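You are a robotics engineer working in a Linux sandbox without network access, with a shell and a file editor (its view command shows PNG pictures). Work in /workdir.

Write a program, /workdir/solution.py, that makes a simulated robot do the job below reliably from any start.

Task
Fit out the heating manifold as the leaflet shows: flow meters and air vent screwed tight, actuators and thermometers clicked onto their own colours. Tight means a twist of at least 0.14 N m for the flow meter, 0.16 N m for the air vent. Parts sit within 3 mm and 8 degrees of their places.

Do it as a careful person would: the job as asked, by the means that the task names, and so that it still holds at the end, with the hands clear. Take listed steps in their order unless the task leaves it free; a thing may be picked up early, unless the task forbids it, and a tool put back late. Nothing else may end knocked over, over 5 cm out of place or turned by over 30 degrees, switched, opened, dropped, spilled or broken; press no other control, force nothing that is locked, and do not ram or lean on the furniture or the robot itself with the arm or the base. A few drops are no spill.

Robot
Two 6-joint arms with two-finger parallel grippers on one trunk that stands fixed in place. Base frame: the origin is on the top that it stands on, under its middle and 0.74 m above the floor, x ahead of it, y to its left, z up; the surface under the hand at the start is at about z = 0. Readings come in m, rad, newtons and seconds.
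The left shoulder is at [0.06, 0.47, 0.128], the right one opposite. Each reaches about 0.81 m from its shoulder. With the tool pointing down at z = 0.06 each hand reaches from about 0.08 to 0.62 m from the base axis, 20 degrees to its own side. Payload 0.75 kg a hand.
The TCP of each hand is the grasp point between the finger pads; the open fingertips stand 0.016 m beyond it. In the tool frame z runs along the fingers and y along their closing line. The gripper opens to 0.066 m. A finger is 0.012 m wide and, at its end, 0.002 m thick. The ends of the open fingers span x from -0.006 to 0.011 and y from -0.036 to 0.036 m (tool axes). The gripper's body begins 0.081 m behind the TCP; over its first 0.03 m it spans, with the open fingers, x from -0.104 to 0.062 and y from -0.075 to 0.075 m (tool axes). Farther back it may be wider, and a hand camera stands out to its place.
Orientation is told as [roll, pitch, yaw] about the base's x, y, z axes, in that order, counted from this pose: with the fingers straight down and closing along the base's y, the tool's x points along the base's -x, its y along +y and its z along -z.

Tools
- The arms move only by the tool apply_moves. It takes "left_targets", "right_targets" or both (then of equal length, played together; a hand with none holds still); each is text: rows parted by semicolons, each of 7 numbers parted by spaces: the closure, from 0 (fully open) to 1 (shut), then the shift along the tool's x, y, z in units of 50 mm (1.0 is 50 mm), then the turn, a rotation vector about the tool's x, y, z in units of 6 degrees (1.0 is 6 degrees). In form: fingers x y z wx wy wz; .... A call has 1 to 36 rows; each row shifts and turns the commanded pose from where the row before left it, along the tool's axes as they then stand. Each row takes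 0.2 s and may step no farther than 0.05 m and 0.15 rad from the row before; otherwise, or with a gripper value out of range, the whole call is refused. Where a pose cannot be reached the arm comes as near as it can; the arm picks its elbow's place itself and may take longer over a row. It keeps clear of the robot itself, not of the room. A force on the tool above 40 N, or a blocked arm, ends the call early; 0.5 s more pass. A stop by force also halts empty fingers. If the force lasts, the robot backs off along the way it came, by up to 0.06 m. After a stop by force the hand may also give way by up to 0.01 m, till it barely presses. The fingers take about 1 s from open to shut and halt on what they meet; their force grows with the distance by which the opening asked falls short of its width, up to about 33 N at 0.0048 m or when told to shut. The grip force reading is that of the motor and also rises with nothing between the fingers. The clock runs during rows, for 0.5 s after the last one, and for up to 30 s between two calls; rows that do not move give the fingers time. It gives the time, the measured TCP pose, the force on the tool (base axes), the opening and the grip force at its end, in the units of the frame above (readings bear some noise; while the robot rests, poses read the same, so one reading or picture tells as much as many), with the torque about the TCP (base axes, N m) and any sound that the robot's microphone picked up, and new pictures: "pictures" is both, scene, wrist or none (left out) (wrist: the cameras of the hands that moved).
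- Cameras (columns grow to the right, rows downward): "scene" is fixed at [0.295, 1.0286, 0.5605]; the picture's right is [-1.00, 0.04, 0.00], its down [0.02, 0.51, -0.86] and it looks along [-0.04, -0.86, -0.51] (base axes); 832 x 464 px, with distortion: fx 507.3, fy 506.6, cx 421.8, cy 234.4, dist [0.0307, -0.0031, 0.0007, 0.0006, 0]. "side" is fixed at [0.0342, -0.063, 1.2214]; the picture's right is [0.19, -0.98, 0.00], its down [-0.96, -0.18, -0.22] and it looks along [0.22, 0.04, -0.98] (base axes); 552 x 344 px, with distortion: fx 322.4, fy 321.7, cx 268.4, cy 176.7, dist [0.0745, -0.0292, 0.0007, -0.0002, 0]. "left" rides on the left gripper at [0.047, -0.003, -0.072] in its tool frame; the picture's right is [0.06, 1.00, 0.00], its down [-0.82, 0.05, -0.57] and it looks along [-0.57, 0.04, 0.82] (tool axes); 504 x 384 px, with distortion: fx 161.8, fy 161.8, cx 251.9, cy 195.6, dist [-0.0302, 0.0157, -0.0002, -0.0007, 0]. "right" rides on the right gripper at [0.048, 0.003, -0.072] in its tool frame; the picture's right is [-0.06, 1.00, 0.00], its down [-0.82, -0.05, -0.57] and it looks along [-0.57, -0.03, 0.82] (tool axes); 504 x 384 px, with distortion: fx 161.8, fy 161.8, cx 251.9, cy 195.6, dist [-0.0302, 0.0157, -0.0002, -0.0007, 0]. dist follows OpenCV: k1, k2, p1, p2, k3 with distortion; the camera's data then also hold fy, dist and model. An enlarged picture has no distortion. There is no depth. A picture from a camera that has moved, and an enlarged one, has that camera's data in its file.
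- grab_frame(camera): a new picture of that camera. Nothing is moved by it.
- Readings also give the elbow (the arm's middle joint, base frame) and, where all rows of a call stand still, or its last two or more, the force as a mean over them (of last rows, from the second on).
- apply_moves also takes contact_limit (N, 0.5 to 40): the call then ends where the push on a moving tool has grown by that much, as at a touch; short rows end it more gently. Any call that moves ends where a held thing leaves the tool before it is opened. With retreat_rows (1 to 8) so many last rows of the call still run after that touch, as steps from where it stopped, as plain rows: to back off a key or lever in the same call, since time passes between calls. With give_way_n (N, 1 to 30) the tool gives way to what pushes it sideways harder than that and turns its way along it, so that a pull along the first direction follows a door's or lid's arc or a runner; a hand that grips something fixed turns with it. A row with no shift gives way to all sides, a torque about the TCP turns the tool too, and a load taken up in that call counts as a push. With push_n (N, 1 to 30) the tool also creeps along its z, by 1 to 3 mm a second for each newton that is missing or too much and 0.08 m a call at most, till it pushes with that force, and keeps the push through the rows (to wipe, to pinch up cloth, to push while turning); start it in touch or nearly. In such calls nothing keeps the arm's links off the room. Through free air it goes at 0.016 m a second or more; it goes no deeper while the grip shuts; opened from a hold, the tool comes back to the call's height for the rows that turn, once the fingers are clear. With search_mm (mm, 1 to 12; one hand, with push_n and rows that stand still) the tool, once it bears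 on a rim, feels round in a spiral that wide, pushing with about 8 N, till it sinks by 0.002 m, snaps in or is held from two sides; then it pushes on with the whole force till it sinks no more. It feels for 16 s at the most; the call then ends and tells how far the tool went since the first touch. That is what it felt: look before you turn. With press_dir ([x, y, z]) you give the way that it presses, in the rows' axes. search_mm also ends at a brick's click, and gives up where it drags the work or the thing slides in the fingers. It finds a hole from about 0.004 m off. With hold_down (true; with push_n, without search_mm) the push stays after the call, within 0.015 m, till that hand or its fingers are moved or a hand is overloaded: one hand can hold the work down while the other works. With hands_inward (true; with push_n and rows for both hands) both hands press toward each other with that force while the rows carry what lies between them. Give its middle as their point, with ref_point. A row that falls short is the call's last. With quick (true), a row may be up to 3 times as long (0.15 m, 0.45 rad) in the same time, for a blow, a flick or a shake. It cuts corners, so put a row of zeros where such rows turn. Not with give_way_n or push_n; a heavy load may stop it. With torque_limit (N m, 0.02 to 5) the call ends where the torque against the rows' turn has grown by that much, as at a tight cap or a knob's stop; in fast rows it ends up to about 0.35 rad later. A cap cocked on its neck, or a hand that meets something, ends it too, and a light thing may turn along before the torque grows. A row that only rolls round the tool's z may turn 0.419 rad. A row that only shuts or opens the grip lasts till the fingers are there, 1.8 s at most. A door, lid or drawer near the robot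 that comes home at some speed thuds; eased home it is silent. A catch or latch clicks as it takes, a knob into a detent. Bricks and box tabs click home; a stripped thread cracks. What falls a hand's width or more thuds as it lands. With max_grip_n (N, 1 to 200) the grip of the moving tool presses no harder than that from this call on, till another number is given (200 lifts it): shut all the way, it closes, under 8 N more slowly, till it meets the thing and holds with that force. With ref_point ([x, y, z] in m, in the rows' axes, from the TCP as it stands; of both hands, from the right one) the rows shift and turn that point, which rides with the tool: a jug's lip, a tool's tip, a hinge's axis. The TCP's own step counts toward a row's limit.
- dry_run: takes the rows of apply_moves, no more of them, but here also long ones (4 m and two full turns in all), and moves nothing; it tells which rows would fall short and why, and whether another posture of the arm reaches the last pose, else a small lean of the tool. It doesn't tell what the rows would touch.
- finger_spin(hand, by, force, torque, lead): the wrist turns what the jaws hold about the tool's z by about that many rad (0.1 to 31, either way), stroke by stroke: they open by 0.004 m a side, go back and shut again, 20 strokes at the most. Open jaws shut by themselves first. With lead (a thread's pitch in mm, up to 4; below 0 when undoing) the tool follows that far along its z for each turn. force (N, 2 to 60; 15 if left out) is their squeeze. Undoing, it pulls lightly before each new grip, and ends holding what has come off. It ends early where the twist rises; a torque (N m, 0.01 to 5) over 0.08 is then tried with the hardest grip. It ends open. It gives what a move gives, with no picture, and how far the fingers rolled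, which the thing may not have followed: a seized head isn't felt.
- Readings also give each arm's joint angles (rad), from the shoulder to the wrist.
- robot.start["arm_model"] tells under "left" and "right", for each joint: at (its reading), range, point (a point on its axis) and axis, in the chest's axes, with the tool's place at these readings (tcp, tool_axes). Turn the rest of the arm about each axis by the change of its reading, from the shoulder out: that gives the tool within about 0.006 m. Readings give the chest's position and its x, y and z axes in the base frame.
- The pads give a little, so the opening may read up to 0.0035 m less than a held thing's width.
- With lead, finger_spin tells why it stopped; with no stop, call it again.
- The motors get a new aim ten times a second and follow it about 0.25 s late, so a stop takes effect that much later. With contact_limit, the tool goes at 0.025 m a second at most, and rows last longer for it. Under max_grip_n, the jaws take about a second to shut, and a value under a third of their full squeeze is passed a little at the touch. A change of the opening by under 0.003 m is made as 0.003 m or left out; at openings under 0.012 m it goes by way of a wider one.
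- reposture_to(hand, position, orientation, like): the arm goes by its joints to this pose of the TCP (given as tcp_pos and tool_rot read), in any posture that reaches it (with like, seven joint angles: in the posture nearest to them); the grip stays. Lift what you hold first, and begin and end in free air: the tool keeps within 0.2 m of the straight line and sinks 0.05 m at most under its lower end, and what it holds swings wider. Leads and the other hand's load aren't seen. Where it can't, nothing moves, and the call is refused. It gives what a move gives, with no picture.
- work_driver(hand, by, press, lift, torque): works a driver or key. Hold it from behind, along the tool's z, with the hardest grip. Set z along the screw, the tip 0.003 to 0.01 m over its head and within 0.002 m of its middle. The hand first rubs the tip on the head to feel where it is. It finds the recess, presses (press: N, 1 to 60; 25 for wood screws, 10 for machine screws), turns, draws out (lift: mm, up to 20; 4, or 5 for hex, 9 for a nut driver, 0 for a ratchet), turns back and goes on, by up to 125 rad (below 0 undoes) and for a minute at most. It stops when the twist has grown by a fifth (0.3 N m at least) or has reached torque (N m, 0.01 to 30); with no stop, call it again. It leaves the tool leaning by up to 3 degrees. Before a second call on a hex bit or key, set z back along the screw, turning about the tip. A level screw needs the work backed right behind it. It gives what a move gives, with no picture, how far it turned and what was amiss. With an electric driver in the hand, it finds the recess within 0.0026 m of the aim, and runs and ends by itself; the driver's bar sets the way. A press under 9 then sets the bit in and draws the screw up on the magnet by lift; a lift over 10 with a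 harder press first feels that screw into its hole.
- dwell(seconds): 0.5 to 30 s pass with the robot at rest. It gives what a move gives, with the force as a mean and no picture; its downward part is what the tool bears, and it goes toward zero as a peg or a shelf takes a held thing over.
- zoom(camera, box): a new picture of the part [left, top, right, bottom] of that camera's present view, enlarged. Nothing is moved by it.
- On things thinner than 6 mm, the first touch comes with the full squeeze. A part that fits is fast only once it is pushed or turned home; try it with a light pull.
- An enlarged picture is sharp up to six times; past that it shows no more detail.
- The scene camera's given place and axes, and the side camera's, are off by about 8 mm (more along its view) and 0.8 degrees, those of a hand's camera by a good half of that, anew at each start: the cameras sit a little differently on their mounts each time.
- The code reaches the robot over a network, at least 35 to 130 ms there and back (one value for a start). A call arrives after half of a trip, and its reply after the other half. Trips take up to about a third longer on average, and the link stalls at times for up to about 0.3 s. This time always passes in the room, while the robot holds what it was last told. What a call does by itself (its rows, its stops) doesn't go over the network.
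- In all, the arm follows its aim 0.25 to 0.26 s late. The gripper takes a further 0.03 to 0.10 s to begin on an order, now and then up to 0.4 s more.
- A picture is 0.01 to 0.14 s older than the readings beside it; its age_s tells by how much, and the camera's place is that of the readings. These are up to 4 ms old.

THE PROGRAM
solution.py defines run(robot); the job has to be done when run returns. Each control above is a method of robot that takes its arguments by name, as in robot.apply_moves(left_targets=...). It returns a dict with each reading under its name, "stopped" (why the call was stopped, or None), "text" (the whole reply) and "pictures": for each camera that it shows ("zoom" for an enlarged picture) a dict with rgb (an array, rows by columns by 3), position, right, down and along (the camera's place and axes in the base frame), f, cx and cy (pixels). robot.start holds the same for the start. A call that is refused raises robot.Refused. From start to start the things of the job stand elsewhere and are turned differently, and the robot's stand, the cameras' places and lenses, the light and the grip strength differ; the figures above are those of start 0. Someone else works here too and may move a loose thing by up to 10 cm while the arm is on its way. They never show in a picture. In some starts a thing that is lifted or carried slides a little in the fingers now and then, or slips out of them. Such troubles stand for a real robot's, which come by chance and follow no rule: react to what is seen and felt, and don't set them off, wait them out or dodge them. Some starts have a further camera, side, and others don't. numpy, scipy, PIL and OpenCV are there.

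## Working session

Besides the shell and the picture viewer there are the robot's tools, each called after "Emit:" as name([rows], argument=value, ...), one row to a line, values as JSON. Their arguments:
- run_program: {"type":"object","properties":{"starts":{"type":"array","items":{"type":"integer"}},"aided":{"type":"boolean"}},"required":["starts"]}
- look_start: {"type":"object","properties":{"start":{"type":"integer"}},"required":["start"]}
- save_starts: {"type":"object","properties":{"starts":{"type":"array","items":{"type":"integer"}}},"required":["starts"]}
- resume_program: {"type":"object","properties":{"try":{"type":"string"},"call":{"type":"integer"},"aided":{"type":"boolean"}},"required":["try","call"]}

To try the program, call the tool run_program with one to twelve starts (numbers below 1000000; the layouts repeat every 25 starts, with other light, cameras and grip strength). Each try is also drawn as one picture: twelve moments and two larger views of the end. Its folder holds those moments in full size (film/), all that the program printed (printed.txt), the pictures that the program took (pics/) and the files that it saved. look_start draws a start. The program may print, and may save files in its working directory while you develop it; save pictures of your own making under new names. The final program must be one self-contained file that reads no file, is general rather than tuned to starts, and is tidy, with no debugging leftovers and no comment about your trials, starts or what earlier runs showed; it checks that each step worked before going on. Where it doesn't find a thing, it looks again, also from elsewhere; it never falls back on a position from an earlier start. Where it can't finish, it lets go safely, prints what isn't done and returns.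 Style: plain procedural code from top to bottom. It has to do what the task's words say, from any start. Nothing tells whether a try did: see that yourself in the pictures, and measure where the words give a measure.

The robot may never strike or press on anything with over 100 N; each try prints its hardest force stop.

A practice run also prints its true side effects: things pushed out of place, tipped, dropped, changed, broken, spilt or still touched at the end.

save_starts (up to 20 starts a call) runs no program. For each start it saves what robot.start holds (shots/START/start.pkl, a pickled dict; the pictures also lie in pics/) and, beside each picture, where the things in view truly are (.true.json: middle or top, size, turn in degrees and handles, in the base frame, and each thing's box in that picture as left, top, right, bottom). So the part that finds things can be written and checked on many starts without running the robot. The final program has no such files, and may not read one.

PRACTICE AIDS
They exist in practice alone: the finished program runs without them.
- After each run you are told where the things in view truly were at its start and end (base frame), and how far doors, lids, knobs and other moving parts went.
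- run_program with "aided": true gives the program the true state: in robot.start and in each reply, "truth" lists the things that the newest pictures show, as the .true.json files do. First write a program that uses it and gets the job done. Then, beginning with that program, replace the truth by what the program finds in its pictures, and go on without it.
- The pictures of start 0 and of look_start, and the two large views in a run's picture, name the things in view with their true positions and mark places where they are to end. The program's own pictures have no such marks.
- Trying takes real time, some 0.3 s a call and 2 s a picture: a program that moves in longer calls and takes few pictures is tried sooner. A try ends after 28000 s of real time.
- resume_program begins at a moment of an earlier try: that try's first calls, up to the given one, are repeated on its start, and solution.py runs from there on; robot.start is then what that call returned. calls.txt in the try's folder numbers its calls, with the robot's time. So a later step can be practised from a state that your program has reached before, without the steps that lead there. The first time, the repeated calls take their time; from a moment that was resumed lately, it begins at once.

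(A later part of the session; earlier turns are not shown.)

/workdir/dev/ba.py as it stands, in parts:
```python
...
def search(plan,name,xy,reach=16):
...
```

View /tmp/a.png

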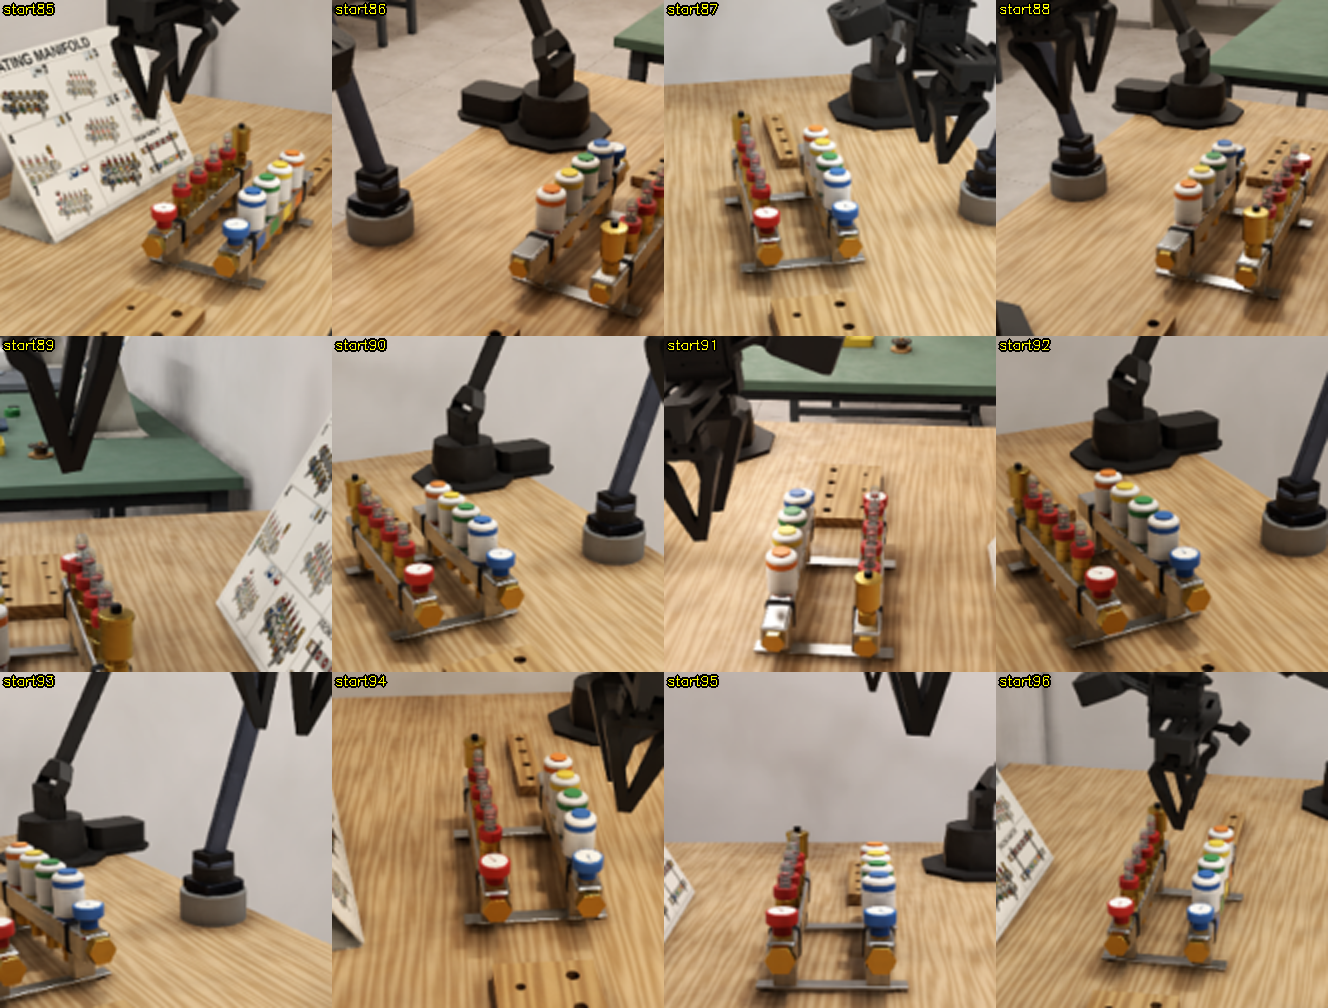

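```bash
cd /workdir && X="saved|again|drag -1|survey" ./lg 055_start95 615 735 150 | grep -v settle | head -90
```

```text
[618] gripped 38.200 31.200 [28.83 0.68 27.01] [-0.79 -0. -0.61] [28.97 0. 25.7 ]
[622] held 0.819 0.825 200 [-0.19 -0.23 -0.01] [0.18 0.56 -0.24]
[622] home 0.746 184 0.763 [1.58 2.01 -0. 0.36 0. -5.95]
[625] above -0.1,0.0,15.1 t0.1 Fz2
[626] push 2 0 -0.7,0.1,13.0 t0.2 Fz1
[627] push 2 0 -0.7,0.3,12.1 t0.2 Fz4
[628] push 4 0 -0.7,0.8,12.0 t0.3 Fz5
[629] push 4 2 -0.9,1.6,11.4 t0.4 Fz5
[633] held 0.810 0.810 187 [0.59 -0.04 -0.77] [0.1 2.33 -0.11]
[633] home 0.789 195 0.820 [0.2 -0.55 0. 0.1 -0.69 -3.81]
[636] above 0.3,-0.4,12.9 t0.2 Fz3
[637] push 2 0 0.6,0.2,11.7 t0.2 Fz6
[638] push 4 0 0.4,0.5,11.6 t0.5 Fz8
[639] push 4 2 0.6,0.1,11.3 t0.6 Fz7
[643] held 0.804 0.812 190 [-0.21 0.3 -0.03] [-0.3 -0.49 0.43]
[643] home 0.820 189 0.852 [0.08 -0.13 0.02 0.52 -0.47 -1.09]
[648] above -0.3,-0.3,14.4 t0.3 Fz-6
[649] push 2 0 3.0,2.0,12.7 t0.6 Fz3
[650] push 2 0 2.6,2.2,12.0 t0.5 Fz4
[651] push 4 0 2.6,2.8,11.8 t0.6 Fz6
[652] push 4 2 2.5,2.6,11.8 t0.6 Fz6
[656] held 0.804 0.813 188 [0.21 -0. -0.31] [-0.02 0.87 0.02]
[656] home 0.810 196 0.857 [0.24 -0.38 0.03 0.56 -0.86 -0.4 ]
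[660] above -0.7,-1.0,13.0 t0.2 Fz-4
[661] push 2 0 1.3,-0.2,12.0 t0.2 Fz4
[662] push 4 0 1.3,0.0,11.9 t0.2 Fz7
[663] push 4 2 1.7,-0.0,11.3 t0.4 Fz7
[667] held 0.826 0.841 188 [-0.77 0.3 0.68] [-0.39 -2.34 0.58]
[667] home 0.794 191 0.839 [-0.21 -0.23 0.03 0.45 -0.36 -1.51]
[671] above -1.5,-0.2,13.9 t0.5 Fz-0
[672] push 2 0 -1.5,-0.6,11.9 t0.1 Fz5
[673] push 2 0 -1.4,-0.3,11.8 t0.1 Fz6
[674] push 4 0 -0.9,0.1,12.0 t0.2 Fz7
[675] push 4 2 -1.0,0.5,12.1 t0.3 Fz7
[679] held 0.822 0.828 190 [0.04 -0.05 -0.16] [0.09 0.3 -0.12]
[679] home 0.779 190 0.816 [-0.22 -0.22 0.04 0.5 -0.64 -0.36]
[683] above -1.3,-0.7,13.7 t0.1 Fz-3
[684] push 2 0 -0.5,-0.2,12.0 t0.3 Fz6
[685] push 2 0 -0.5,-0.1,11.9 t0.3 Fz7
[686] push 4 0 -0.6,-0.1,12.0 t0.3 Fz7
[687] push 4 2 -0.6,-0.2,11.8 t0.3 Fz6
[691] held 0.799 0.809 189 [0.02 -0.07 -0.04] [0.08 0.31 -0.12]
[691] home 0.790 192 0.797 [0.02 -0.21 0. 0.05 -0.27 -2.96]
[696] above 0.3,-1.0,13.6 t0.0 Fz-1
[697] push 2 0 1.0,1.7,12.1 t0.5 Fz4
[698] push 2 0 1.0,1.9,11.9 t0.5 Fz6
[699] push 4 0 1.0,2.0,11.9 t0.6 Fz7
[700] push 4 2 1.2,2.4,11.8 t0.5 Fz6
[704] held 0.794 0.811 187 [0.25 0.11 -0.45] [-0.12 1.05 0.14]
[704] home 0.808 198 0.821 [0.03 0.06 0.03 0.27 -1.08 -2.64]
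[707] above -0.0,-1.2,14.1 t0.4 Fz2
[708] push 2 0 1.0,0.5,11.6 t0.2 Fz2
[709] push 2 0 0.9,0.7,11.6 t0.2 Fz5
[710] push 4 0 0.8,0.8,11.5 t0.4 Fz6
[711] push 4 2 1.0,1.7,11.5 t0.3 Fz7
[713] ===== blue actuator 4 t 1338.000 the part does not go in
[717] push 2 0 -1.3,-1.1,58.6 t0.1 Fz3
[718] push 2 0 -1.3,-2.0,50.6 t0.3 Fz4
[719] push 2 0 -0.1,-1.3,43.0 t0.1 Fz3
[720] push 2 0 -0.5,-2.0,36.1 t0.1 Fz3
[721] push 2 0 -0.6,-2.0,28.9 t0.2 Fz3
[722] push 2 0 -0.3,-1.6,21.4 t0.3 Fz3
[723] push 2 0 0.5,1.9,19.9 t0.9 Fz12
[733] search 0.300 [140. -120. 15.] 1790 [31.76 -1.57 295.24]
[733] found blue actuator 1.274 [0.8 88. 0.92 0.85 0.49] [137.84 -117.79 19.33] [-0.23 -0.97 -0.03]
[735] ===== blue actuator 4 t 1386.000 
[735] plan blue actuator [-9. 2.01] mount [2. 2.] pick [2. 2.]
[735] -> 2.014 right [138.47 -117.6 20.17] direct 0.039 [31.44 0. 28. ] -60.000 [0. 0. 1.] [267.81 86.65 81.13]
```

```bash
cd /workdir && for s in 91 92 93 96; do grep -B4 -A0 "dragged" runs/055_start$s/out.txt | sed -E 's/  +/ /g; s/; the commanded.*//' | cut -c1-140; grep -E "\] drag [0-9]" runs/055_start$s/out.txt; echo; done; X="saved|again|survey" ./lg 055_start96 645 668 170
```

```text
[272] settle [-0.39 0.31 -1.76]
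[273] settle [-0.2 0.37 0.24]
[274] settle [ 0.56 -1.18 1.85]
[276] > apply_moves {} stopped in row 7 (left hand): the held thing left the tool
[276] dragged [-28.61 -0.41 4.08] [-80. 0. 0.] 0.000 [-0.4, -0.6, 1.1]
[267] drag 4.248 0.850 [array([-0.08,  0.  ,  0.  ])] [-0.07 -0.25 -0.97]

[271] found flow meter 0.572 [ 0.36 144. 0.54 0. -0.21] [328.74 221.65 18.55] [-0.92 0.3 0.26]
[272] settle [ 0.09 -0.57 0.64]
[273] settle [-0.08 0.11 0.29]
[274] settle [ 0.57 -0.17 0.89]
[276] dragged [116.6 -5.81 0.2 ] [120. 0. 0.] 0.020 [-12.1, 4.1, 7.2]
[269] drag 4.099 0.850 [array([0.12, 0.  , 0.  ])] [-0.   -0.26 -0.97]

[293] settle [ 0.25 -0.7 0.95]
[294] settle [-0.33 -0.02 -1.39]
[295] settle [ 0.33 -1.11 2.27]
[296] settle [ 0.53 -1.34 1.76]
[298] dragged [ 48.59 -22.69 -1.56] [ 50.81 -21.05 0. ] 0.024 [-14.6, 6.0, 6.1]
--
[312] settle [ 0.36 -0.28 0.89]
[313] settle [-0.07 0.72 0.2 ]
[314] settle [-0.39 -0.85 1.66]
[316] > apply_moves {} stopped in row 7 (left hand): the held thing left the tool
[316] dragged [35.09 3.72 -4.4 ] [54.53 7.18 0. ] 0.000 [2.7, -1.8, 1.1]
[290] drag 3.821 0.950 [array([ 0.05, -0.02,  0.  ])] [-0.55 -0.19 -0.81]
[309] drag 4.656 0.950 [array([0.05, 0.01, 0.  ])] [-0.43 -0.33 -0.84]

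[237] settle [ 0.23 -0.86 0.9 ]
[238] settle [-0.42 0.1 1.73]
[239] settle [ 1.75 -1.28 0.64]
[241] > apply_moves {} stopped in row 5 (left hand): the held thing left the tool
[241] dragged [28.14 -5.69 -1.95] [118.97 -15.66 0. ] 0.000 [2.2, -0.1, 1.9]
--
[248] settle [ 0.12 -0.35 -0.41]
[249] settle [-0.35 -0.02 1.15]
[250] settle [ 1.14 -2.16 2.17]
[251] settle [ 0.45 -1.55 0.93]
[253] dragged [78.05 -0.82 -1.75] [80. 0. 0.] 0.024 [-6.4, -0.2, 7.0]
[234] drag 4.242 0.750 [array([ 0.12, -0.02,  0.  ])] [ 0.1  -0.34 -0.94]
[245] drag 4.403 0.950 [array([0.08, 0.  , 0.  ])] [ 0.13 -0.42 -0.9 ]

[645] push 2 0 -0.0,0.0,7.0 t0.5 Fz3
[646] push 2 0 0.5,0.5,4.1 t0.1 Fz3
[647] push 8 2 0.1,1.4,1.4 t0.1 Fz9
[648] push 8 2 0.3,2.2,1.1 t0.3 Fz11
[649] > apply_moves {} heard: snap
[649] push 15 0 -0.7,0.9,0.0 t0.2 Fz16
[653] home 0.733 649 0.739 [-0.6 0.38 0.07 0.72 -6.67 -3.84]
[653] inspect green actuator 0.732 319 [0.11 -0.12 1.01] [-0.7 -0.23] 0.778
[653] ===== yellow actuator 6 t 1239.100 
[653] plan yellow actuator [-9. 2.21] mount [2. 2.] pick [-1. 2.]
[653] -> 2.213 right [314.15 -462.6 20.03] direct 0.039 [21.05 0. 22. ] -60.000 [0. 0. 1.] [262.97 72.84 80.27]
[657] settle [-2.54 0.37 -2.37]
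[658] > apply_moves {} right hand out of reach, approached as far as the arm can: row 2 (row 2: the arm would meet the robot's body; short by 0.01 m and 0.0 rad)
[658] settle [-1.25 0.02 12.15]
[659] > apply_moves {} right hand out of reach, approached as far as the arm can: row 1 (row 1: the arm would meet the robot's body; short by 0.006 m and 0.0 rad)
[659] settle [-1.04 -0.24 11.5 ]
[660] > apply_moves {} right hand out of reach, approached as far as the arm can: row 1 (row 1: the arm would meet the robot's body; short by 0.006 m and 0.0 rad)
[660] settle [-1.31 -0.33 11.32]
[660] ===== yellow actuator 6 t 1253.900 the hand does not get to its place
[661] ===== yellow actuator 6 t 1256.300 
[661] plan yellow actuator [-9.4 1.69] mount [2. 2.] pick [-1. 2.]
[661] -> 1.694 right [314.07 -462.57 21.52] direct 0.039 [-24.97 0. 31.7 ] 52.500 [0. 0. 1.] [262.97 72.84 80.27]
[664] settle [0.66 -0.18 1.09]
[665] settle [1.24 0.11 -0.54]
[666] gripped 37.600 29.600 [-24.29 1.05 30.64] [0.79 -0. -0.62] [-24.97 0. 31.7 ]
```

```bash
cd /workdir && cat src/i_mount.py; ls runs/055_start95/dbg | awk -F_ '$1>=620 && $1<=760' | tr '\n' ' '; X="saved|again|survey|settle" ./lg 055_start95 736 760 170;  X="saved|again|survey|settle" ./lg 055_start95 590 617 170
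```

```text
# ---------------------------------------------------------------- mounting

NEARBY = sorted(np.column_stack(grid(*[np.arange(-2, 3) * .003] * 2, [0])), key=norm)


def home_of(job, name, port):
    """Where the part stands when it is home on this port."""
    kind = name.split()[-1]
    level = MOUNTS[kind]["level"]
    return dict(solid(name, ports_at(*job["manifold"])[port]["foot"] + UP * level), port=port,
                sunk=-level if kind in PLUGS else -1, crooked=False, locked=False, fast=False, presses=0)


def placed(job, name, port):
    return next((part for part in job["parts"] if part["name"] == name and part.get("port") == port), None)


def fixtures(job, but=None):
    """The ports and the parts on them as they show: an actuator covers its seat, and a collar makes one with its meter."""
    parts = [part for part in job["parts"] if "port" in part and part is not but]
    covered = [part["port"] for part in job["parts"] if "port" in part and kind_of(part) == "actuator"]
    collared = [part["port"] for part in job["parts"] if "port" in part and kind_of(part) == "collar"]
    things = [port for k, port in enumerate(ports_at(*job["manifold"])) if k not in covered]
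    for part in parts:
        if kind_of(part) == "meter" and part["port"] in collared:
            things.append(dict(part, name="collared meter"))
        elif kind_of(part) == "actuator" or part["port"] not in covered + collared:
            things.append(part)
    return things


def move_manifold(job, pivot, motion):
    """Notes that the manifold, with all that is on it, has slid on the table."""
    spin = about(2, motion[5])
    shift = pivot + motion[:3] * [1, 1, 0] - spin @ pivot
    job["manifold"] = shift + spin @ job["manifold"][0], spin @ job["manifold"][1]
    for part in job["parts"]:
        if "port" in part:
            part.update(moved(part, shift, spin))


def sight_home(job, arm, view, name, port):
    """Where the part's home lies for this arm in this posture, going by the ports and parts round it."""
    home, part = home_of(job, name, port), placed(job, name, port)
    near = [thing for thing in fixtures(job, part) if norm((thing["foot"] - home["foot"])[:2]) < .13]
    others = [moved(arm["held"], *tool_pose(arm))] if arm["held"] else [part] if part and name != "collar" else []
    best = dict(quality=-1)
    for shift in NEARBY:
        found = fit(view, [moved(thing, shift, np.eye(3)) for thing in near], home["foot"] + shift,
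                    [.002, .002, .0001, .002, .002, .006], .002, others, rounds=8)
        if found["points"] < 40 and not shift.any():
            return home
        best = max(best, dict(found, motion=found["motion"] + [*shift, 0, 0, 0]), key=lambda found: found["quality"])
        if best["roughly"] > .6:
            break
    note("  home", best["quality"], best["points"], best["roughly"], best["motion"] * 1000); show(view, best["things"] + others, "home")  #dbg
    if best["roughly"] < .44:
        job["manifold moved"] = True
        raise Trouble("the manifold is not where it was")
    if norm(best["motion"][:2]) > .002:
        move_manifold(job, home["foot"], best["motion"])
    return dict(home, foot=home["foot"] + best["motion"][:3] * [1, 1, 0])


def set_in(job, arm, name, port, q):
    """Brings the held part over its place and taps it lightly till it has entered. Returns its home as felt.

    If the hand drifts aside as it sinks, the part has caught on the rim and swung in the fingers.
    """
    mounting, failed = MOUNTS[name.split()[-1]], []
    for _ in range(8):
        seen = sight_home(job, arm, hover(job, arm, home_of(job, name, port), q, mounting["clear"] + .02), name, port)
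        offsets = np.column_stack(grid(*[np.arange(-12, 13) * .00025] * 2, [0]))
        odds = np.exp(-(norm(offsets) / .0015) ** 2)
        odds *= np.prod([1 - .8 * np.exp(-(norm(offsets - miss) / .0012) ** 2) for miss in failed], 0)
        target = dict(seen, foot=seen["foot"] + offsets[odds.argmax()])
        settle(arm, arm["held"], raised(target, mounting["meets"] + .009), .001, .02, 2)
        settle(arm, arm["held"], raised(target, mounting["meets"] + .003), .0007, .02, 5)
        note("  above", st(arm, seen))  #dbg
        miss = push_in(arm, arm["held"], target, mounting["entered"] - .001, .002, [(2, 0), (4, 0), (4, 2)])
        if mounting["entered"] < miss[2] < mounting["meets"] - .001:
            miss = push_in(arm, arm["held"], target, mounting["entered"], .002, [(6, 3)])
        check_grip(arm)
        swung = norm(miss[:2]) > .003
        if miss[2] < mounting["entered"] and not swung:
            return dict(target, foot=target["foot"] + miss * [1, 1, 0])
        failed.append(offsets[odds.argmax()] + miss * [1, 1, 0] * (.3 if swung else 1))
        q = arm["q"]
        ease(arm)
        slide(arm, *pose_for(arm["held"], raised(target, mounting["clear"] + .02), tool_pose(arm)[1]), pace=.3, rest=0)
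    job["manifold moved"] = True
    raise Trouble("the part does not go in")


def mount(job, arm, name, port, q):
    """Sets the held part on its port, pushes it as far as it goes, and leaves it there."""
    kind, clicks = name.split()[-1], arm["clicks"]
    job["scene"] = home_of(job, name, port)["foot"]
    home = set_in(job, arm, name, port, q)
    if kind in SCREWED:
        push_in(arm, arm["held"], home, .0065, .002, [(4, 0), (7, 2)])
    elif kind == "collar":
        push_in(arm, arm["held"], home, .0015, .012, [(4, 0), (8, 2)])
    elif arm["clicks"] == clicks:
        push_in(arm, arm["held"], home, -.003, .004, [(8, 2), (15, 0), (22, 0)])
    part = raised(home_of(job, name, port), max(miss_of(arm, arm["held"], home)[2], 0))
    let_go(job, arm, part, MOUNTS[kind]["clear"] + .02)
    part["locked"] = kind in CLICKED and arm["clicks"] > clicks
    if kind not in SCREWED:
        inspect(job, arm, part)


def fit_on_port(view, home, others):
    """The part as it stands on its port: upright at some height, a little aside from where it is expected, or leaning."""
    mounting, fits = MOUNTS[kind_of(home)], []
    heights = np.arange(0, mounting["clear"] + .001, .002)
    batches = [[(shift + UP * height, UP, [.001], .02) for height in heights] for shift in NEARBY[:9]]
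    batches.insert(5, [(UP * .6 * mounting["meets"], about(2, heading) @ about(1, lean) @ UP, [.003, .001], .1)
                       for heading, lean in zip(*grid(np.arange(24) * np.pi / 12, [.13, .2, .27]))])
    for batch in batches:
        for shift, axis, reaches, swing in batch:
            found = dict(things=[dict(home, foot=home["foot"] + shift, axis=axis, sunk=home["sunk"] - shift[2])])
            for reach in reaches:
                spread = [reaches[0], reaches[0], .002, swing, swing, swing]
                found = fit(view, found["things"], middle(found["things"][0]), spread, reach, others, rounds=5)
            fits.append(found)
        best = max(fits, key=lambda found: found["quality"] - .3 * angle_between(found["things"][0]["axis"], UP))
        if best["quality"] > .55:
            break
    return best


def inspect(job, arm, part, view=None):
    """Measures how the part stands on its port. Returns its home as seen from here, and its height above that."""
    kind, home = kind_of(part), home_of(job, part["name"], part["port"])
    view = view or look(arm, np.vstack([hull_of(home), hull_of(raised(part, .005))]), .03)
    home = sight_home(job, arm, view, part["name"], part["port"])
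    others = [thing for thing in fixtures(job) if norm((thing["foot"] - home["foot"])[:2]) > .01]
    found = fit_on_port(view, home, others)
    miss, axis = found["things"][0]["foot"] - home["foot"], found["things"][0]["axis"]
    note("  inspect", part["name"], found["quality"], found["points"], miss * 1000, np.degrees(axis[:2]), found["roughly"]); show(view, found["things"], "inspect", others)  #dbg
    if found["quality"] < .43 or found["roughly"] < .51:
        raise Trouble(f"the {part['name']} is not seen on its port")
    crooked = angle_between(axis, UP) > .11 and not part["locked"]
    part.update(foot=home_of(job, part["name"], part["port"])["foot"] + miss * [crooked, crooked, 1],
                axis=axis if crooked else UP, sunk=home["sunk"] - miss[2], crooked=crooked)
    if part["locked"]:
        part["fast"] = miss[2] < (.0015 if kind in SCREWED else .0025)
    else:
        part["fast"] = miss[2] < .0014 and kind not in SCREWED + CLICKED and not crooked
    return dict(home, foot=home["foot"] + miss * [1, 1, 0] * (norm(miss[:2]) > .0015)), miss[2]


def come_over(job, part, rise):
    """Brings the better placed hand over the part, as upright as it reaches.

    Returns the arm, the part in tool axes as it lies when the fingertips are on it, and the joint readings above it.
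    """
    mounting, leans, options = MOUNTS[kind_of(part)], np.arange(0, .8, .02), []
    for arm in job["arms"]:
        outward = (part["foot"] - SHOULDERS[arm["side"]])[:2]
        R = about(2, heading_of(outward)) @ about(1, -leans) @ TOOL_DOWN
        p = part["foot"] + UP * mounting["touch"] - R @ FINGERTIP
        above = joints_for(arm, p + UP * rise, R)
        low, high = joint_margin(joints_for(arm, p + UP * .005, R)) > .02, joint_margin(above) > .02
        if (low & high).any():
            cost = norm(outward) + leans[low.argmax()] - .03 * (job["busy"] == arm["side"])
            options.append((cost, arm, seen_from(part, p[low.argmax()], R[low.argmax()]), above[(low & high).argmax()]))
    if not options:
        raise Trouble(f"the {part['name']} is out of reach from above")
    _, arm, grasp, above = min(options, key=lambda option: option[0])
    take_turn(job, arm)
    job["scene"] = part["foot"]
    arm["closure"] = closure_for(mounting["gap"])
    travel(job, arm, above)
    return arm, grasp, above


def roll(arm, angle, step=.41, **options):
    """Turns the hand about its fingers."""
    count = int(np.ceil(abs(angle) / step + 1e-6))
    return send(arm, np.tile([0, 0, 0, 0, 0, angle / count], (count, 1)), **options)


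def tighten(arm, wanted):
    """Turns on in small steps till the twist stays well above the wanted one. Returns the twist that was held."""
    twists = [0]
    while len(twists) < 3 or (len(twists) < 7 and np.mean(twists[-2:]) < wanted + .1 and arm["q"][5] < JOINT_HIGH[5]):
        twists.append(roll(arm, .1 if twists[-1] < .3 else .01)[arm["side"] + "_moment"][2])
    note("  twists", np.array(twists))  #dbg
    return np.convolve(twists, [.5, .5]).max()


def screw_tight(job, part):
    """Screws the part down stroke by stroke, till it stands at home and resists with enough twist."""
    mounting, wanted = MOUNTS[kind_of(part)], TIGHT[kind_of(part)]
    arm, grasp, above = come_over(job, part, SHAPES[part["name"]]["high"] - mounting["touch"] + .012)
    home, height = inspect(job, arm, part)
    if part["crooked"]:
        return
    settle(arm, grasp, raised(home, height + .004), .002, .01, 2)
    for stroke in range(8):
        roll(arm, -2.7 - arm["q"][5])
        settle(arm, grasp, raised(home, height + .001), .0013, .0025, 4)
        arm["closure"] = 1
        send(arm, np.zeros((1, 6)))
        note("  grip", st(arm, home, grasp), arm["gap"] * 1000, arm["reply"][arm["side"] + "_gripper_force"])  #dbg
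        if not -.014 < arm["gap"] - mounting["gap"] < -.006:
            raise Trouble(f"the fingers do not find the {part['name']}")
        stopped = roll(arm, 2.45 - arm["q"][5], .41 if height > .0016 else .25, torque_limit=.14)["stopped"]
        part["locked"] = bool(stopped) and tighten(arm, wanted) > wanted + (.09 if stroke < 5 else .05)
        height = max(height - THREAD_PITCH * (arm["q"][5] + 2.7) / (2 * np.pi), 0)
        astray = norm(miss_of(arm, grasp, home)[:2]) > .002
        note("  stroke", st(arm, home, grasp), arm["gap"] * 1000, arm["q"][5], arm["reply"][arm["side"] + "_moment"][2])  #dbg
        arm["closure"] = closure_for(mounting["gap"])
        send(arm, np.zeros((1, 6)))
        if stopped or astray or stroke > 2:
            home, height = inspect(job, arm, part)
            if part["fast"]:
                break
    roll(arm, above[5] - arm["q"][5])
    slide(arm, *tool_pose(arm, above), pace=.5, rest=0)


def press_home(job, part):
    """Presses the part down with the fingertips, harder and harder, till it clicks or sinks no more."""
    arm, grasp, above = come_over(job, part, .04 if kind_of(part) == "collar" else .025)
    home, height = inspect(job, arm, part)
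    if part["crooked"] or (part["fast"] and height < .0008):
        return
    clicks = arm["clicks"]
    settle(arm, grasp, raised(home, height + .012), .001, .02, 2)
    settle(arm, grasp, raised(home, height + (.009 if kind_of(part) == "insert" else .005)), .001, .01, 4)
    forces = [(force, 0) for force in (6, 14, 21, 26, 30, 33)[:4 + part["presses"]]]
    push_in(arm, grasp, home, -.003, .003, forces, 35 + 3 * part["presses"])
    ease(arm)
    slide(arm, *tool_pose(arm, above), pace=.3)
    part["presses"] += 1
    part["locked"] |= arm["clicks"] > clicks or kind_of(part) not in CLICKED or part["presses"] > 2
    inspect(job, arm, part)


0622_07home.jpg 0633_08home.jpg 0643_09home.jpg 0656_10home.jpg 0667_11home.jpg 0679_12home.jpg 0691_13home.jpg 0704_14home.jpg 0733_15parts.jpg 0735_16parts.jpg 0738_17parts.jpg 0746_18home.jpg 0760_19home.jpg 0760_20inspect.jpg [742] gripped 37.400 30.800 [30.71 1.21 28.5 ] [-0.86 -0.01 -0.5 ] [31.44 0. 28. ]
[746] held 0.851 0.859 196 [0.62 -0.05 -0.74] [-0.19 1.06 0.32]
[746] home 0.549 545 0.582 [1.34 -0.79 0.13 -1.13 0.92 0.75]
[749] above 0.1,0.1,16.8 t0.1 Fz3
[750] push 2 0 -0.5,0.1,11.3 t0.2 Fz2
[751] push 2 0 -0.5,0.1,7.9 t0.3 Fz3
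[752] push 2 0 -0.9,0.1,2.5 t0.5 Fz3
[753] push 8 2 0.6,0.6,0.8 t0.4 Fz13
[754] push 8 2 0.6,0.4,0.8 t0.4 Fz11
[755] push 15 0 0.4,0.5,0.7 t0.2 Fz17
[756] > apply_moves {} heard: snap
[756] push 22 0 -0.0,0.2,-0.2 t0.2 Fz20
[760] home 0.611 560 0.640 [0.53 0.07 -0.03 1.52 -1.4 -2.76]
[760] inspect blue actuator 0.736 310 [0.19 -0.32 0.25] [-0.81 -0.12] 0.767
[760] ===== green actuator 5 t 1446.500 
[760] plan green actuator [-9. 2.5] mount [2. 2.] pick [-1. 2.]
[760] -> 2.500 right [391.63 -280.02 19.18] direct 0.039 [31.44 0. 22. ] -60.000 [0. 0. 1.] [267.84 31.65 81.13]
[590] push 15 0 -0.0,-0.2,3.4 t0.6 Fz21
[591] push 22 0 0.0,-0.3,3.4 t0.7 Fz24
[595] home 0.581 369 0.636 [0.7 1.38 0.05 2.57 1.75 -7.74]
[595] inspect valve insert 0.785 130 [-0.17 0.09 2.56] [0.67 -0.18] 0.805
[595] ===== valve insert 7 t 1139.400 
[597] home 0.661 193 0.754 [-0.06 0.96 0.01 -0.28 -0.89 0. ]
[597] inspect valve insert 0.669 149 [0.43 0.53 0.96] [-0.68 -0.25] 0.781
[602] push 6 0 -1.1,-1.5,4.0 t0.5 Fz6
[603] push 6 0 -0.3,-0.6,3.6 t0.2 Fz14
[604] push 14 0 -0.4,-0.5,1.4 t0.1 Fz19
[605] push 14 0 -0.4,-0.5,1.4 t0.0 Fz21
[606] push 21 0 -0.4,-0.5,1.4 t0.0 Fz25
[607] push 26 0 -0.4,-0.5,1.4 t0.0 Fz27
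[610] home 0.634 185 0.724 [0.27 0.84 0.01 -0.33 -0.36 0.49]
[610] inspect valve insert 0.563 132 [1. 1.46 2.27] [-2.31 -4.98] 0.683
[610] ===== blue actuator 4 t 1159.700 
[610] plan blue actuator [-9.11 2.39] mount [2. 2.] pick [-1. 2.]
[610] -> 2.391 right [90.21 -247.6 19.18] direct 0.039 [-27.44 0. 22. ] 60.000 [0. 0. 1.] [266.92 85.42 81.13]
[612] found blue actuator 1.195 [0.77 188. 0.77 0.84 0.63] [128.34 -193.39 20.04] [-0.56 -0.83 -0.05]
[612] ===== blue actuator 4 t 1166.800 the part is not seen where it was
[613] ===== blue actuator 4 t 1169.800 
[613] plan blue actuator [-9. 2.55] mount [2. 2.] pick [1.98 2. ]
[613] -> 2.549 right [128.34 -193.39 20.04] direct 0.039 [28.97 0. 25.7 ] -52.500 [0. 0. 1.] [266.92 85.42 81.13]
```

```bash
cd /workdir && d=runs/055_start95/dbg; python3 dev/mont.py 2 640 $d/0622_07home.jpg $d/0656_10home.jpg $d/0704_14home.jpg $d/0746_18home.jpg
```

```text
(no output)
```

View /tmp/a.png

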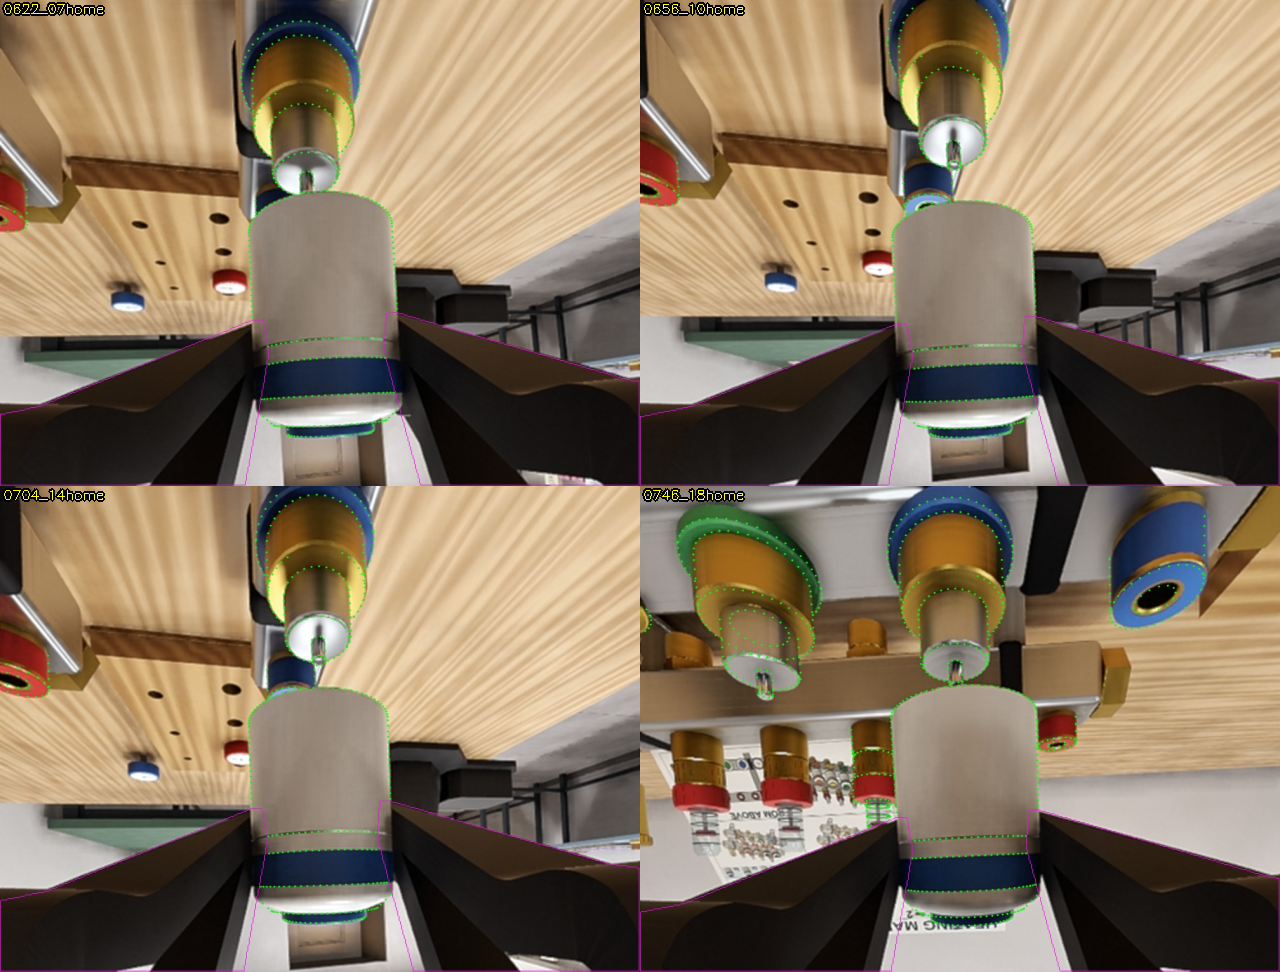

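```bash
cd /workdir && cat > /tmp/t2.py <<'E'
import glob,re,collections
hist=collections.Counter()
for d in sorted(glob.glob('runs/0[345][0359]_*')):
    if d[5:8] not in ('039','040','043','055'): continue
    try: L=open(d+'/out.txt').read().splitlines()
    except: continue
    blocks=[];cur=None
    for l in L:
        if '=====' in l: cur=[l];blocks.append(cur)
        elif cur: cur.append(l)
    for b in blocks:
        taps=[]
        for l in b:
            m=re.search(r'above (\S+),(\S+),(\S+)',l)
            if m: taps.append([m[1],m[2],None,None])
            m=re.search(r'push [246] \d (\S+),(\S+),(\S+)',l)
            if m and taps:
                if taps[-1][2] is None: taps[-1][2]=f'{m[1]},{m[2]}'
                taps[-1][3]=f'{m[1]},{m[2]},{m[3]}'
        if taps:
            hist[len(taps)]+=1
            if len(taps)>2: print(d[5:],re.sub(r' t .*','',b[0]),' | '.join(f'{t[0]},{t[1]}>{t[3]}' for t in taps))
print(hist)
E
python3 /tmp/t2.py | cut -c1-330
```

```text
039_start21 [178] ===== flow meter 2 0.5,-0.5>-0.2,1.6,12.8 | -0.5,-0.5>0.2,-0.5,12.7 | -0.3,-0.2>0.4,-0.2,12.9 | 1.2,0.7>-0.3,0.0,12.8 | -1.0,0.2>0.9,0.9,13.2 | -1.2,-0.1>0.4,0.2,13.0 | 1.9,-0.9>0.2,-0.8,13.2 | 1.4,0.6>0.0,-0.1,12.8
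040_start44 [699] ===== yellow actuator 6 -1.1,-0.3>1.2,2.0,11.7 | 0.6,0.0>1.6,3.1,12.0 | -0.3,-0.4>2.0,-3.9,3.2 | -0.5,-0.6>2.5,0.9,12.5 | -1.1,-0.6>0.4,-0.2,2.9
040_start44 [791] ===== orange actuator 7 -0.2,-1.1>1.7,3.3,12.1 | 0.8,-0.7>2.2,-0.4,11.8 | -0.9,-0.3>0.6,-0.7,1.6
040_start46 [651] ===== yellow actuator 6 -0.2,-0.3>0.3,0.5,12.3 | -0.9,-0.6>-0.4,0.6,12.7 | -0.2,-0.7>-0.7,-0.1,4.9
043_start72 [737] ===== orange actuator 7 0.5,0.1>1.7,0.7,12.7 | -0.3,-0.0>0.8,2.5,12.3 | -0.2,0.4>-0.5,3.1,12.1 | -0.1,0.0>1.8,0.1,12.3 | -0.8,-1.3>0.7,-0.3,2.3
043_start83 [574] ===== blue actuator 4 -0.4,-0.4>0.6,-0.3,11.6 | -0.4,0.2>1.0,1.5,12.0 | -0.1,1.1>0.1,-0.7,5.5
043_start83 [638] ===== green actuator 5 -0.3,-0.7>1.0,0.3,11.6 | -0.1,-0.2>-1.3,0.2,12.0 | 0.0,0.3>-0.2,0.1,4.0
055_start90 [653] ===== blue actuator 4 -0.1,0.1>1.4,0.6,12.0 | -0.3,0.2>-0.4,2.5,12.0 | -0.5,-0.9>-0.2,2.4,11.6 | -0.8,-0.4>0.6,-0.6,3.3
055_start91 [698] ===== yellow actuator 6 -0.6,-0.1>2.1,1.7,11.7 | 0.2,0.1>2.7,1.3,12.3 | 0.6,-0.2>0.6,-0.2,4.7
055_start93 [722] ===== green actuator 5 2.0,-0.9>1.1,2.0,11.2 | 1.1,-1.6>2.6,1.1,11.2 | -0.0,-0.7>1.1,2.0,3.7
055_start94 [621] ===== yellow actuator 6 0.2,-0.0>-1.6,1.0,11.2 | 0.2,-0.5>2.3,2.9,11.5 | -0.2,0.4>-0.2,-0.1,3.9
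055_start95 [613] ===== blue actuator 4 -0.1,0.0>-0.9,1.6,11.4 | 0.3,-0.4>0.6,0.1,11.3 | -0.3,-0.3>2.5,2.6,11.8 | -0.7,-1.0>1.7,-0.0,11.3 | -1.5,-0.2>-1.0,0.5,12.1 | -1.3,-0.7>-0.6,-0.2,11.8 | 0.3,-1.0>1.2,2.4,11.8 | -0.0,-1.2>1.0,1.7,11.5
055_start96 [578] ===== blue actuator 4 0.0,-0.4>2.0,1.1,11.1 | 0.5,0.1>1.5,0.3,11.5 | -0.4,0.6>-1.4,-0.8,1.3
055_start96 [686] ===== orange actuator 7 -0.3,0.3>0.4,0.7,11.5 | -0.8,-0.8>1.0,-0.1,11.3 | -0.8,-0.2>0.2,-0.2,11.7 | -1.2,0.4>-1.3,1.9,11.3 | -0.6,0.6>0.3,-1.0,2.8
Counter({1: 630, 2: 55, 3: 8, 5: 3, 8: 2, 4: 1})
```

```bash
cd /workdir && cat > /tmp/t2.py <<'E'
import glob,re,collections,numpy as np
rows=collections.defaultdict(list)
for d in sorted(glob.glob('runs/0[345][0359]_*')):
    if d[5:8] not in ('039','040','043','055'): continue
    L=open(d+'/out.txt').read().splitlines()
    blocks=[];cur=None
    for l in L:
        if '=====' in l: cur=[l];blocks.append(cur)
        elif cur: cur.append(l)
    for b in blocks:
        taps=[]; kind=re.search(r'(\w+) \d+ t ',b[0])[1]
        for l in b:
            m=re.search(r'above (\S+),(\S+),(\S+)',l)
            if m: taps.append([[float(x) for x in m.groups()]])
            m=re.search(r'push [246] \d (\S+),(\S+),(\S+)',l)
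            if m and taps: taps[-1].append([float(x) for x in m.groups()])
        for i,t in enumerate(taps):
            if len(t)>1: rows[kind,i==len(taps)-1].append(t[0]+t[1]+t[-1])
np.set_printoptions(precision=1,suppress=True,linewidth=160)
for k in sorted(rows):
    a=np.array(rows[k]); print(k,len(a),np.median(a,0),a.std(0))
print(np.array(rows['actuator',False]))
E
python3 /tmp/t2.py | cut -c1-200
```

```text
('actuator', False) 64 [-0.2 -0.1 14.4  0.5  0.2 12.2  1.   1.  11.9] [0.6 0.4 1.1 1.2 0.9 0.7 1.2 1.3 1.1]
('actuator', True) 141 [ 0.   0.  14.6 -0.3 -0.4 10.8 -0.3 -0.3  4.4] [0.4 0.4 1.3 0.6 0.7 1.6 0.5 0.8 1.5]
('collar', False) 1 [ 0.2  0.1 43.7  2.  -2.3 42.2  2.3 -2.9 41.7] [0. 0. 0. 0. 0. 0. 0. 0. 0.]
('collar', True) 143 [-0.1  0.  45.3 -0.2  0.1 40.8  0.1 -0.1  0.2] [0.4 0.4 2.  0.7 0.7 3.7 0.4 0.5 2. ]
('insert', False) 10 [-0.1  0.1 16.8  0.2  1.9 15.3  0.3  2.8 13.2] [0.3 0.4 0.6 1.5 1.3 1.5 1.7 1.7 0.6]
('insert', True) 141 [ 0.   0.1 16.4 -0.2 -0.2 12.7  0.   0.1  9.2] [0.4 0.4 1.4 0.7 0.8 1.9 0.4 0.5 0.7]
('meter', False) 15 [-0.2  0.2 15.9 -0.1 -0.2 13.2  0.2 -0.2 12.9] [0.8 0.4 1.6 1.1 1.  0.7 1.3 1.2 0.2]
('meter', True) 169 [ 0.   0.  15.9 -0.3  0.2 12.1 -0.1  0.1  4.8] [0.4 0.4 1.8 0.6 0.7 2.2 0.3 0.4 0.9]
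('thermometer', False) 8 [ 0.3 -0.2 16.1  0.8  0.1 14.9  0.9  0.  13.6] [0.4 0.3 1.1 1.  1.  1.1 1.3 1.2 0.7]
('thermometer', True) 70 [ 0.1  0.  16.1 -0.2  0.2 12.9  0.2  0.1  7.3] [0.4 0.4 1.3 0.6 0.6 1.3 0.4 0.4 1. ]
('vent', False) 2 [ 0.1  0.2 14.4  0.7 -1.6 13.1  1.  -1.2 12.4] [0.  0.2 0.8 1.4 0.2 1.1 1.6 0.1 0.5]
('vent', True) 35 [-0.1  0.2 15.5 -0.3  0.3 11.9 -0.3  0.1  4.6] [0.4 0.5 1.9 0.6 0.7 2.7 0.5 0.6 0.9]
[[-0.6  0.1 13.6  1.2  1.3 12.9  1.   2.2 11.9]
 [ 0.3 -0.1 14.1  0.3  2.1 14.5 -0.5  2.8 12.5]
 [ 0.5  0.4 12.8  1.3  1.5 12.7  0.6  1.2 11.9]
 [-0.3  0.3 14.7 -0.2 -0.5 12.3  1.1 -1.  11.7]
 [ 0.4 -0.2 12.5  1.2 -0.1 12.2  1.3 -0.1 12.2]
 [ 0.1  0.4 16.5  1.3 -0.6 13.4  1.5 -0.1 12.1]
 [-0.5 -0.  14.  -0.3  0.2 12.4  0.5  1.2 12.1]
 [-0.6  0.3 14.9  1.6  0.  13.1  2.1  0.7 12.1]
 [-0.4  0.2 13.5  1.4  0.6 12.3  1.5  0.9 12. ]
 [-0.6 -0.1 14.4 -1.3  0.1 12.4 -0.8 -1.2 12.2]
 [-1.1 -0.3 14.3  0.9 -0.1 12.   1.2  2.  11.7]
 [ 0.6  0.  12.5  1.6  2.6 12.   1.6  3.1 12. ]
 [-0.3 -0.4 14.4  0.  -0.5 11.9  2.  -3.9  3.2]
 [-0.5 -0.6 14.1  2.1  0.  12.6  2.5  0.9 12.5]
 [-0.2 -1.1 14.1  1.8  1.6 12.8  1.7  3.3 12.1]
 [ 0.8 -0.7 14.   2.  -1.  12.1  2.2 -0.4 11.8]
 [-0.8  0.  12.6  0.4  1.1 13.   1.8  1.4 11.4]
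 [-0.2 -0.3 13.7  0.1  0.1 12.4  0.3  0.5 12.3]
 [-0.9 -0.6 14.6 -0.5  0.4 13.  -0.4  0.6 12.7]
 [-0.2 -0.3 13.9 -1.1  0.  12.3 -1.4  1.4 11.6]
 [-0.1 -0.4 16.8  0.7 -0.3 12.2  1.   0.9 11.9]
 [ 0.5  0.1 12.6  2.2  1.  12.9  1.7  0.7 12.7]
 [-0.3 -0.  14.9  0.4  0.9 12.8  0.8  2.5 12.3]
 [-0.2  0.4 17.2 -0.8  0.8 12.8 -0.5  3.1 12.1]
 [-0.1  0.  14.7  1.6 -0.8 12.6  1.8  0.1 12.3]
 [-0.1 -0.5 13.5  1.4  0.3 12.5  1.7  1.1 11.7]
 [-0.2  0.  16.3 -0.7  0.5 12.3 -0.3 -1.9 11. ]
 [-0.6 -0.2 14.8  0.2 -0.2 12.6  1.6  1.4 12.1]
 [ 0.  -0.6 14.4 -0.1 -0.6 12.4  1.3  0.2 12. ]
 [-0.6 -0.1 14.5 -2.4 -0.  12.1 -1.2  1.  11.8]
 [ 0.5  0.1 15.1  0.7 -1.  12.1  1.1  0.8 12.1]
 [-0.4 -0.  17.6  2.6  0.1 12.2  3.2  2.2 11.9]
 [ 0.2 -0.3 14.6  0.9  1.7 13.7  0.3  2.  12. ]
 [-0.3 -0.4 13.1 -1.2 -0.1 12.1 -0.9  0.2 12. ]
 [-0.4 -0.4 13.9  0.4 -0.9 11.8  0.6 -0.3 11.6]
 [-0.4  0.2 13.7  0.6  0.9 13.5  1.   1.5 12. ]
 [-0.3 -0.7 15.2  0.5  1.4 12.   1.   0.3 11.6]
 [-0.1 -0.2 14.9 -1.7  0.7 12.5 -1.3  0.2 12. ]
 [-0.3  0.4 17.5 -2.3 -0.9 12.2 -0.6  1.6 11.7]
 [ 1.6  0.3 15.9 -0.1  0.8 15.3  0.2  2.4 12.1]
 [ 0.1  0.3 15.  -0.1 -0.2 11.7  0.2 -0.1 11.7]
 [-0.3  0.1 14.7 -0.   1.3 12.1 -0.1  2.1 11.7]
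 [-0.1  0.1 14.4  1.4  0.4 12.2  1.4  0.6 12. ]
 [-0.3  0.2 15.4 -1.1  0.6 12.3 -0.4  2.5 12. ]
 [-0.5 -0.9 13.7  0.   0.9 12.1 -0.2  2.4 11.6]
 [-0.6 -0.1 14.2  1.6  0.6 12.   2.1  1.7 11.7]
 [ 0.2  0.1 14.1  1.9  0.6 12.5  2.7  1.3 12.3]
 [ 2.  -0.9 15.1  0.9  1.1 11.4  1.1  2.  11.2]
 [ 1.1 -1.6 14.2  1.8 -0.6 11.2  2.6  1.1 11.2]
 [ 0.2 -0.  14.2 -2.  -0.7 11.7 -1.6  1.  11.2]
 [ 0.2 -0.5 13.5  1.7  1.9 11.9  2.3  2.9 11.5]
 [-0.1  0.  15.1 -0.7  0.1 13.  -0.9  1.6 11.4]
 [ 0.3 -0.4 12.9  0.6  0.2 11.7  0.6  0.1 11.3]
 [-0.3 -0.3 14.4  3.   2.  12.7  2.5  2.6 11.8]
 [-0.7 -1.  13.   1.3 -0.2 12.   1.7 -0.  11.3]
 [-1.5 -0.2 13.9 -1.5 -0.6 11.9 -1.   0.5 12.1]
 [-1.3 -0.7 13.7 -0.5 -0.2 12.  -0.6 -0.2 11.8]
 [ 0.3 -1.  13.6  1.   1.7 12.1  1.2  2.4 11.8]
 [ 0.  -0.4 14.4  0.7  0.6 11.9  2.   1.1 11.1]
 [ 0.5  0.1 15.4  0.7 -0.8 12.   1.5  0.3 11.5]
 [-0.3  0.3 15.4  0.5  0.5 11.7  0.4  0.7 11.5]
 [-0.8 -0.8 13.8  0.2 -0.7 11.7  1.  -0.1 11.3]
 [-0.8 -0.2 14.2 -0.1 -1.4 12.   0.2 -0.2 11.7]
 [-1.2  0.4 14.7 -0.4  0.2 12.  -1.3  1.9 11.3]]
```

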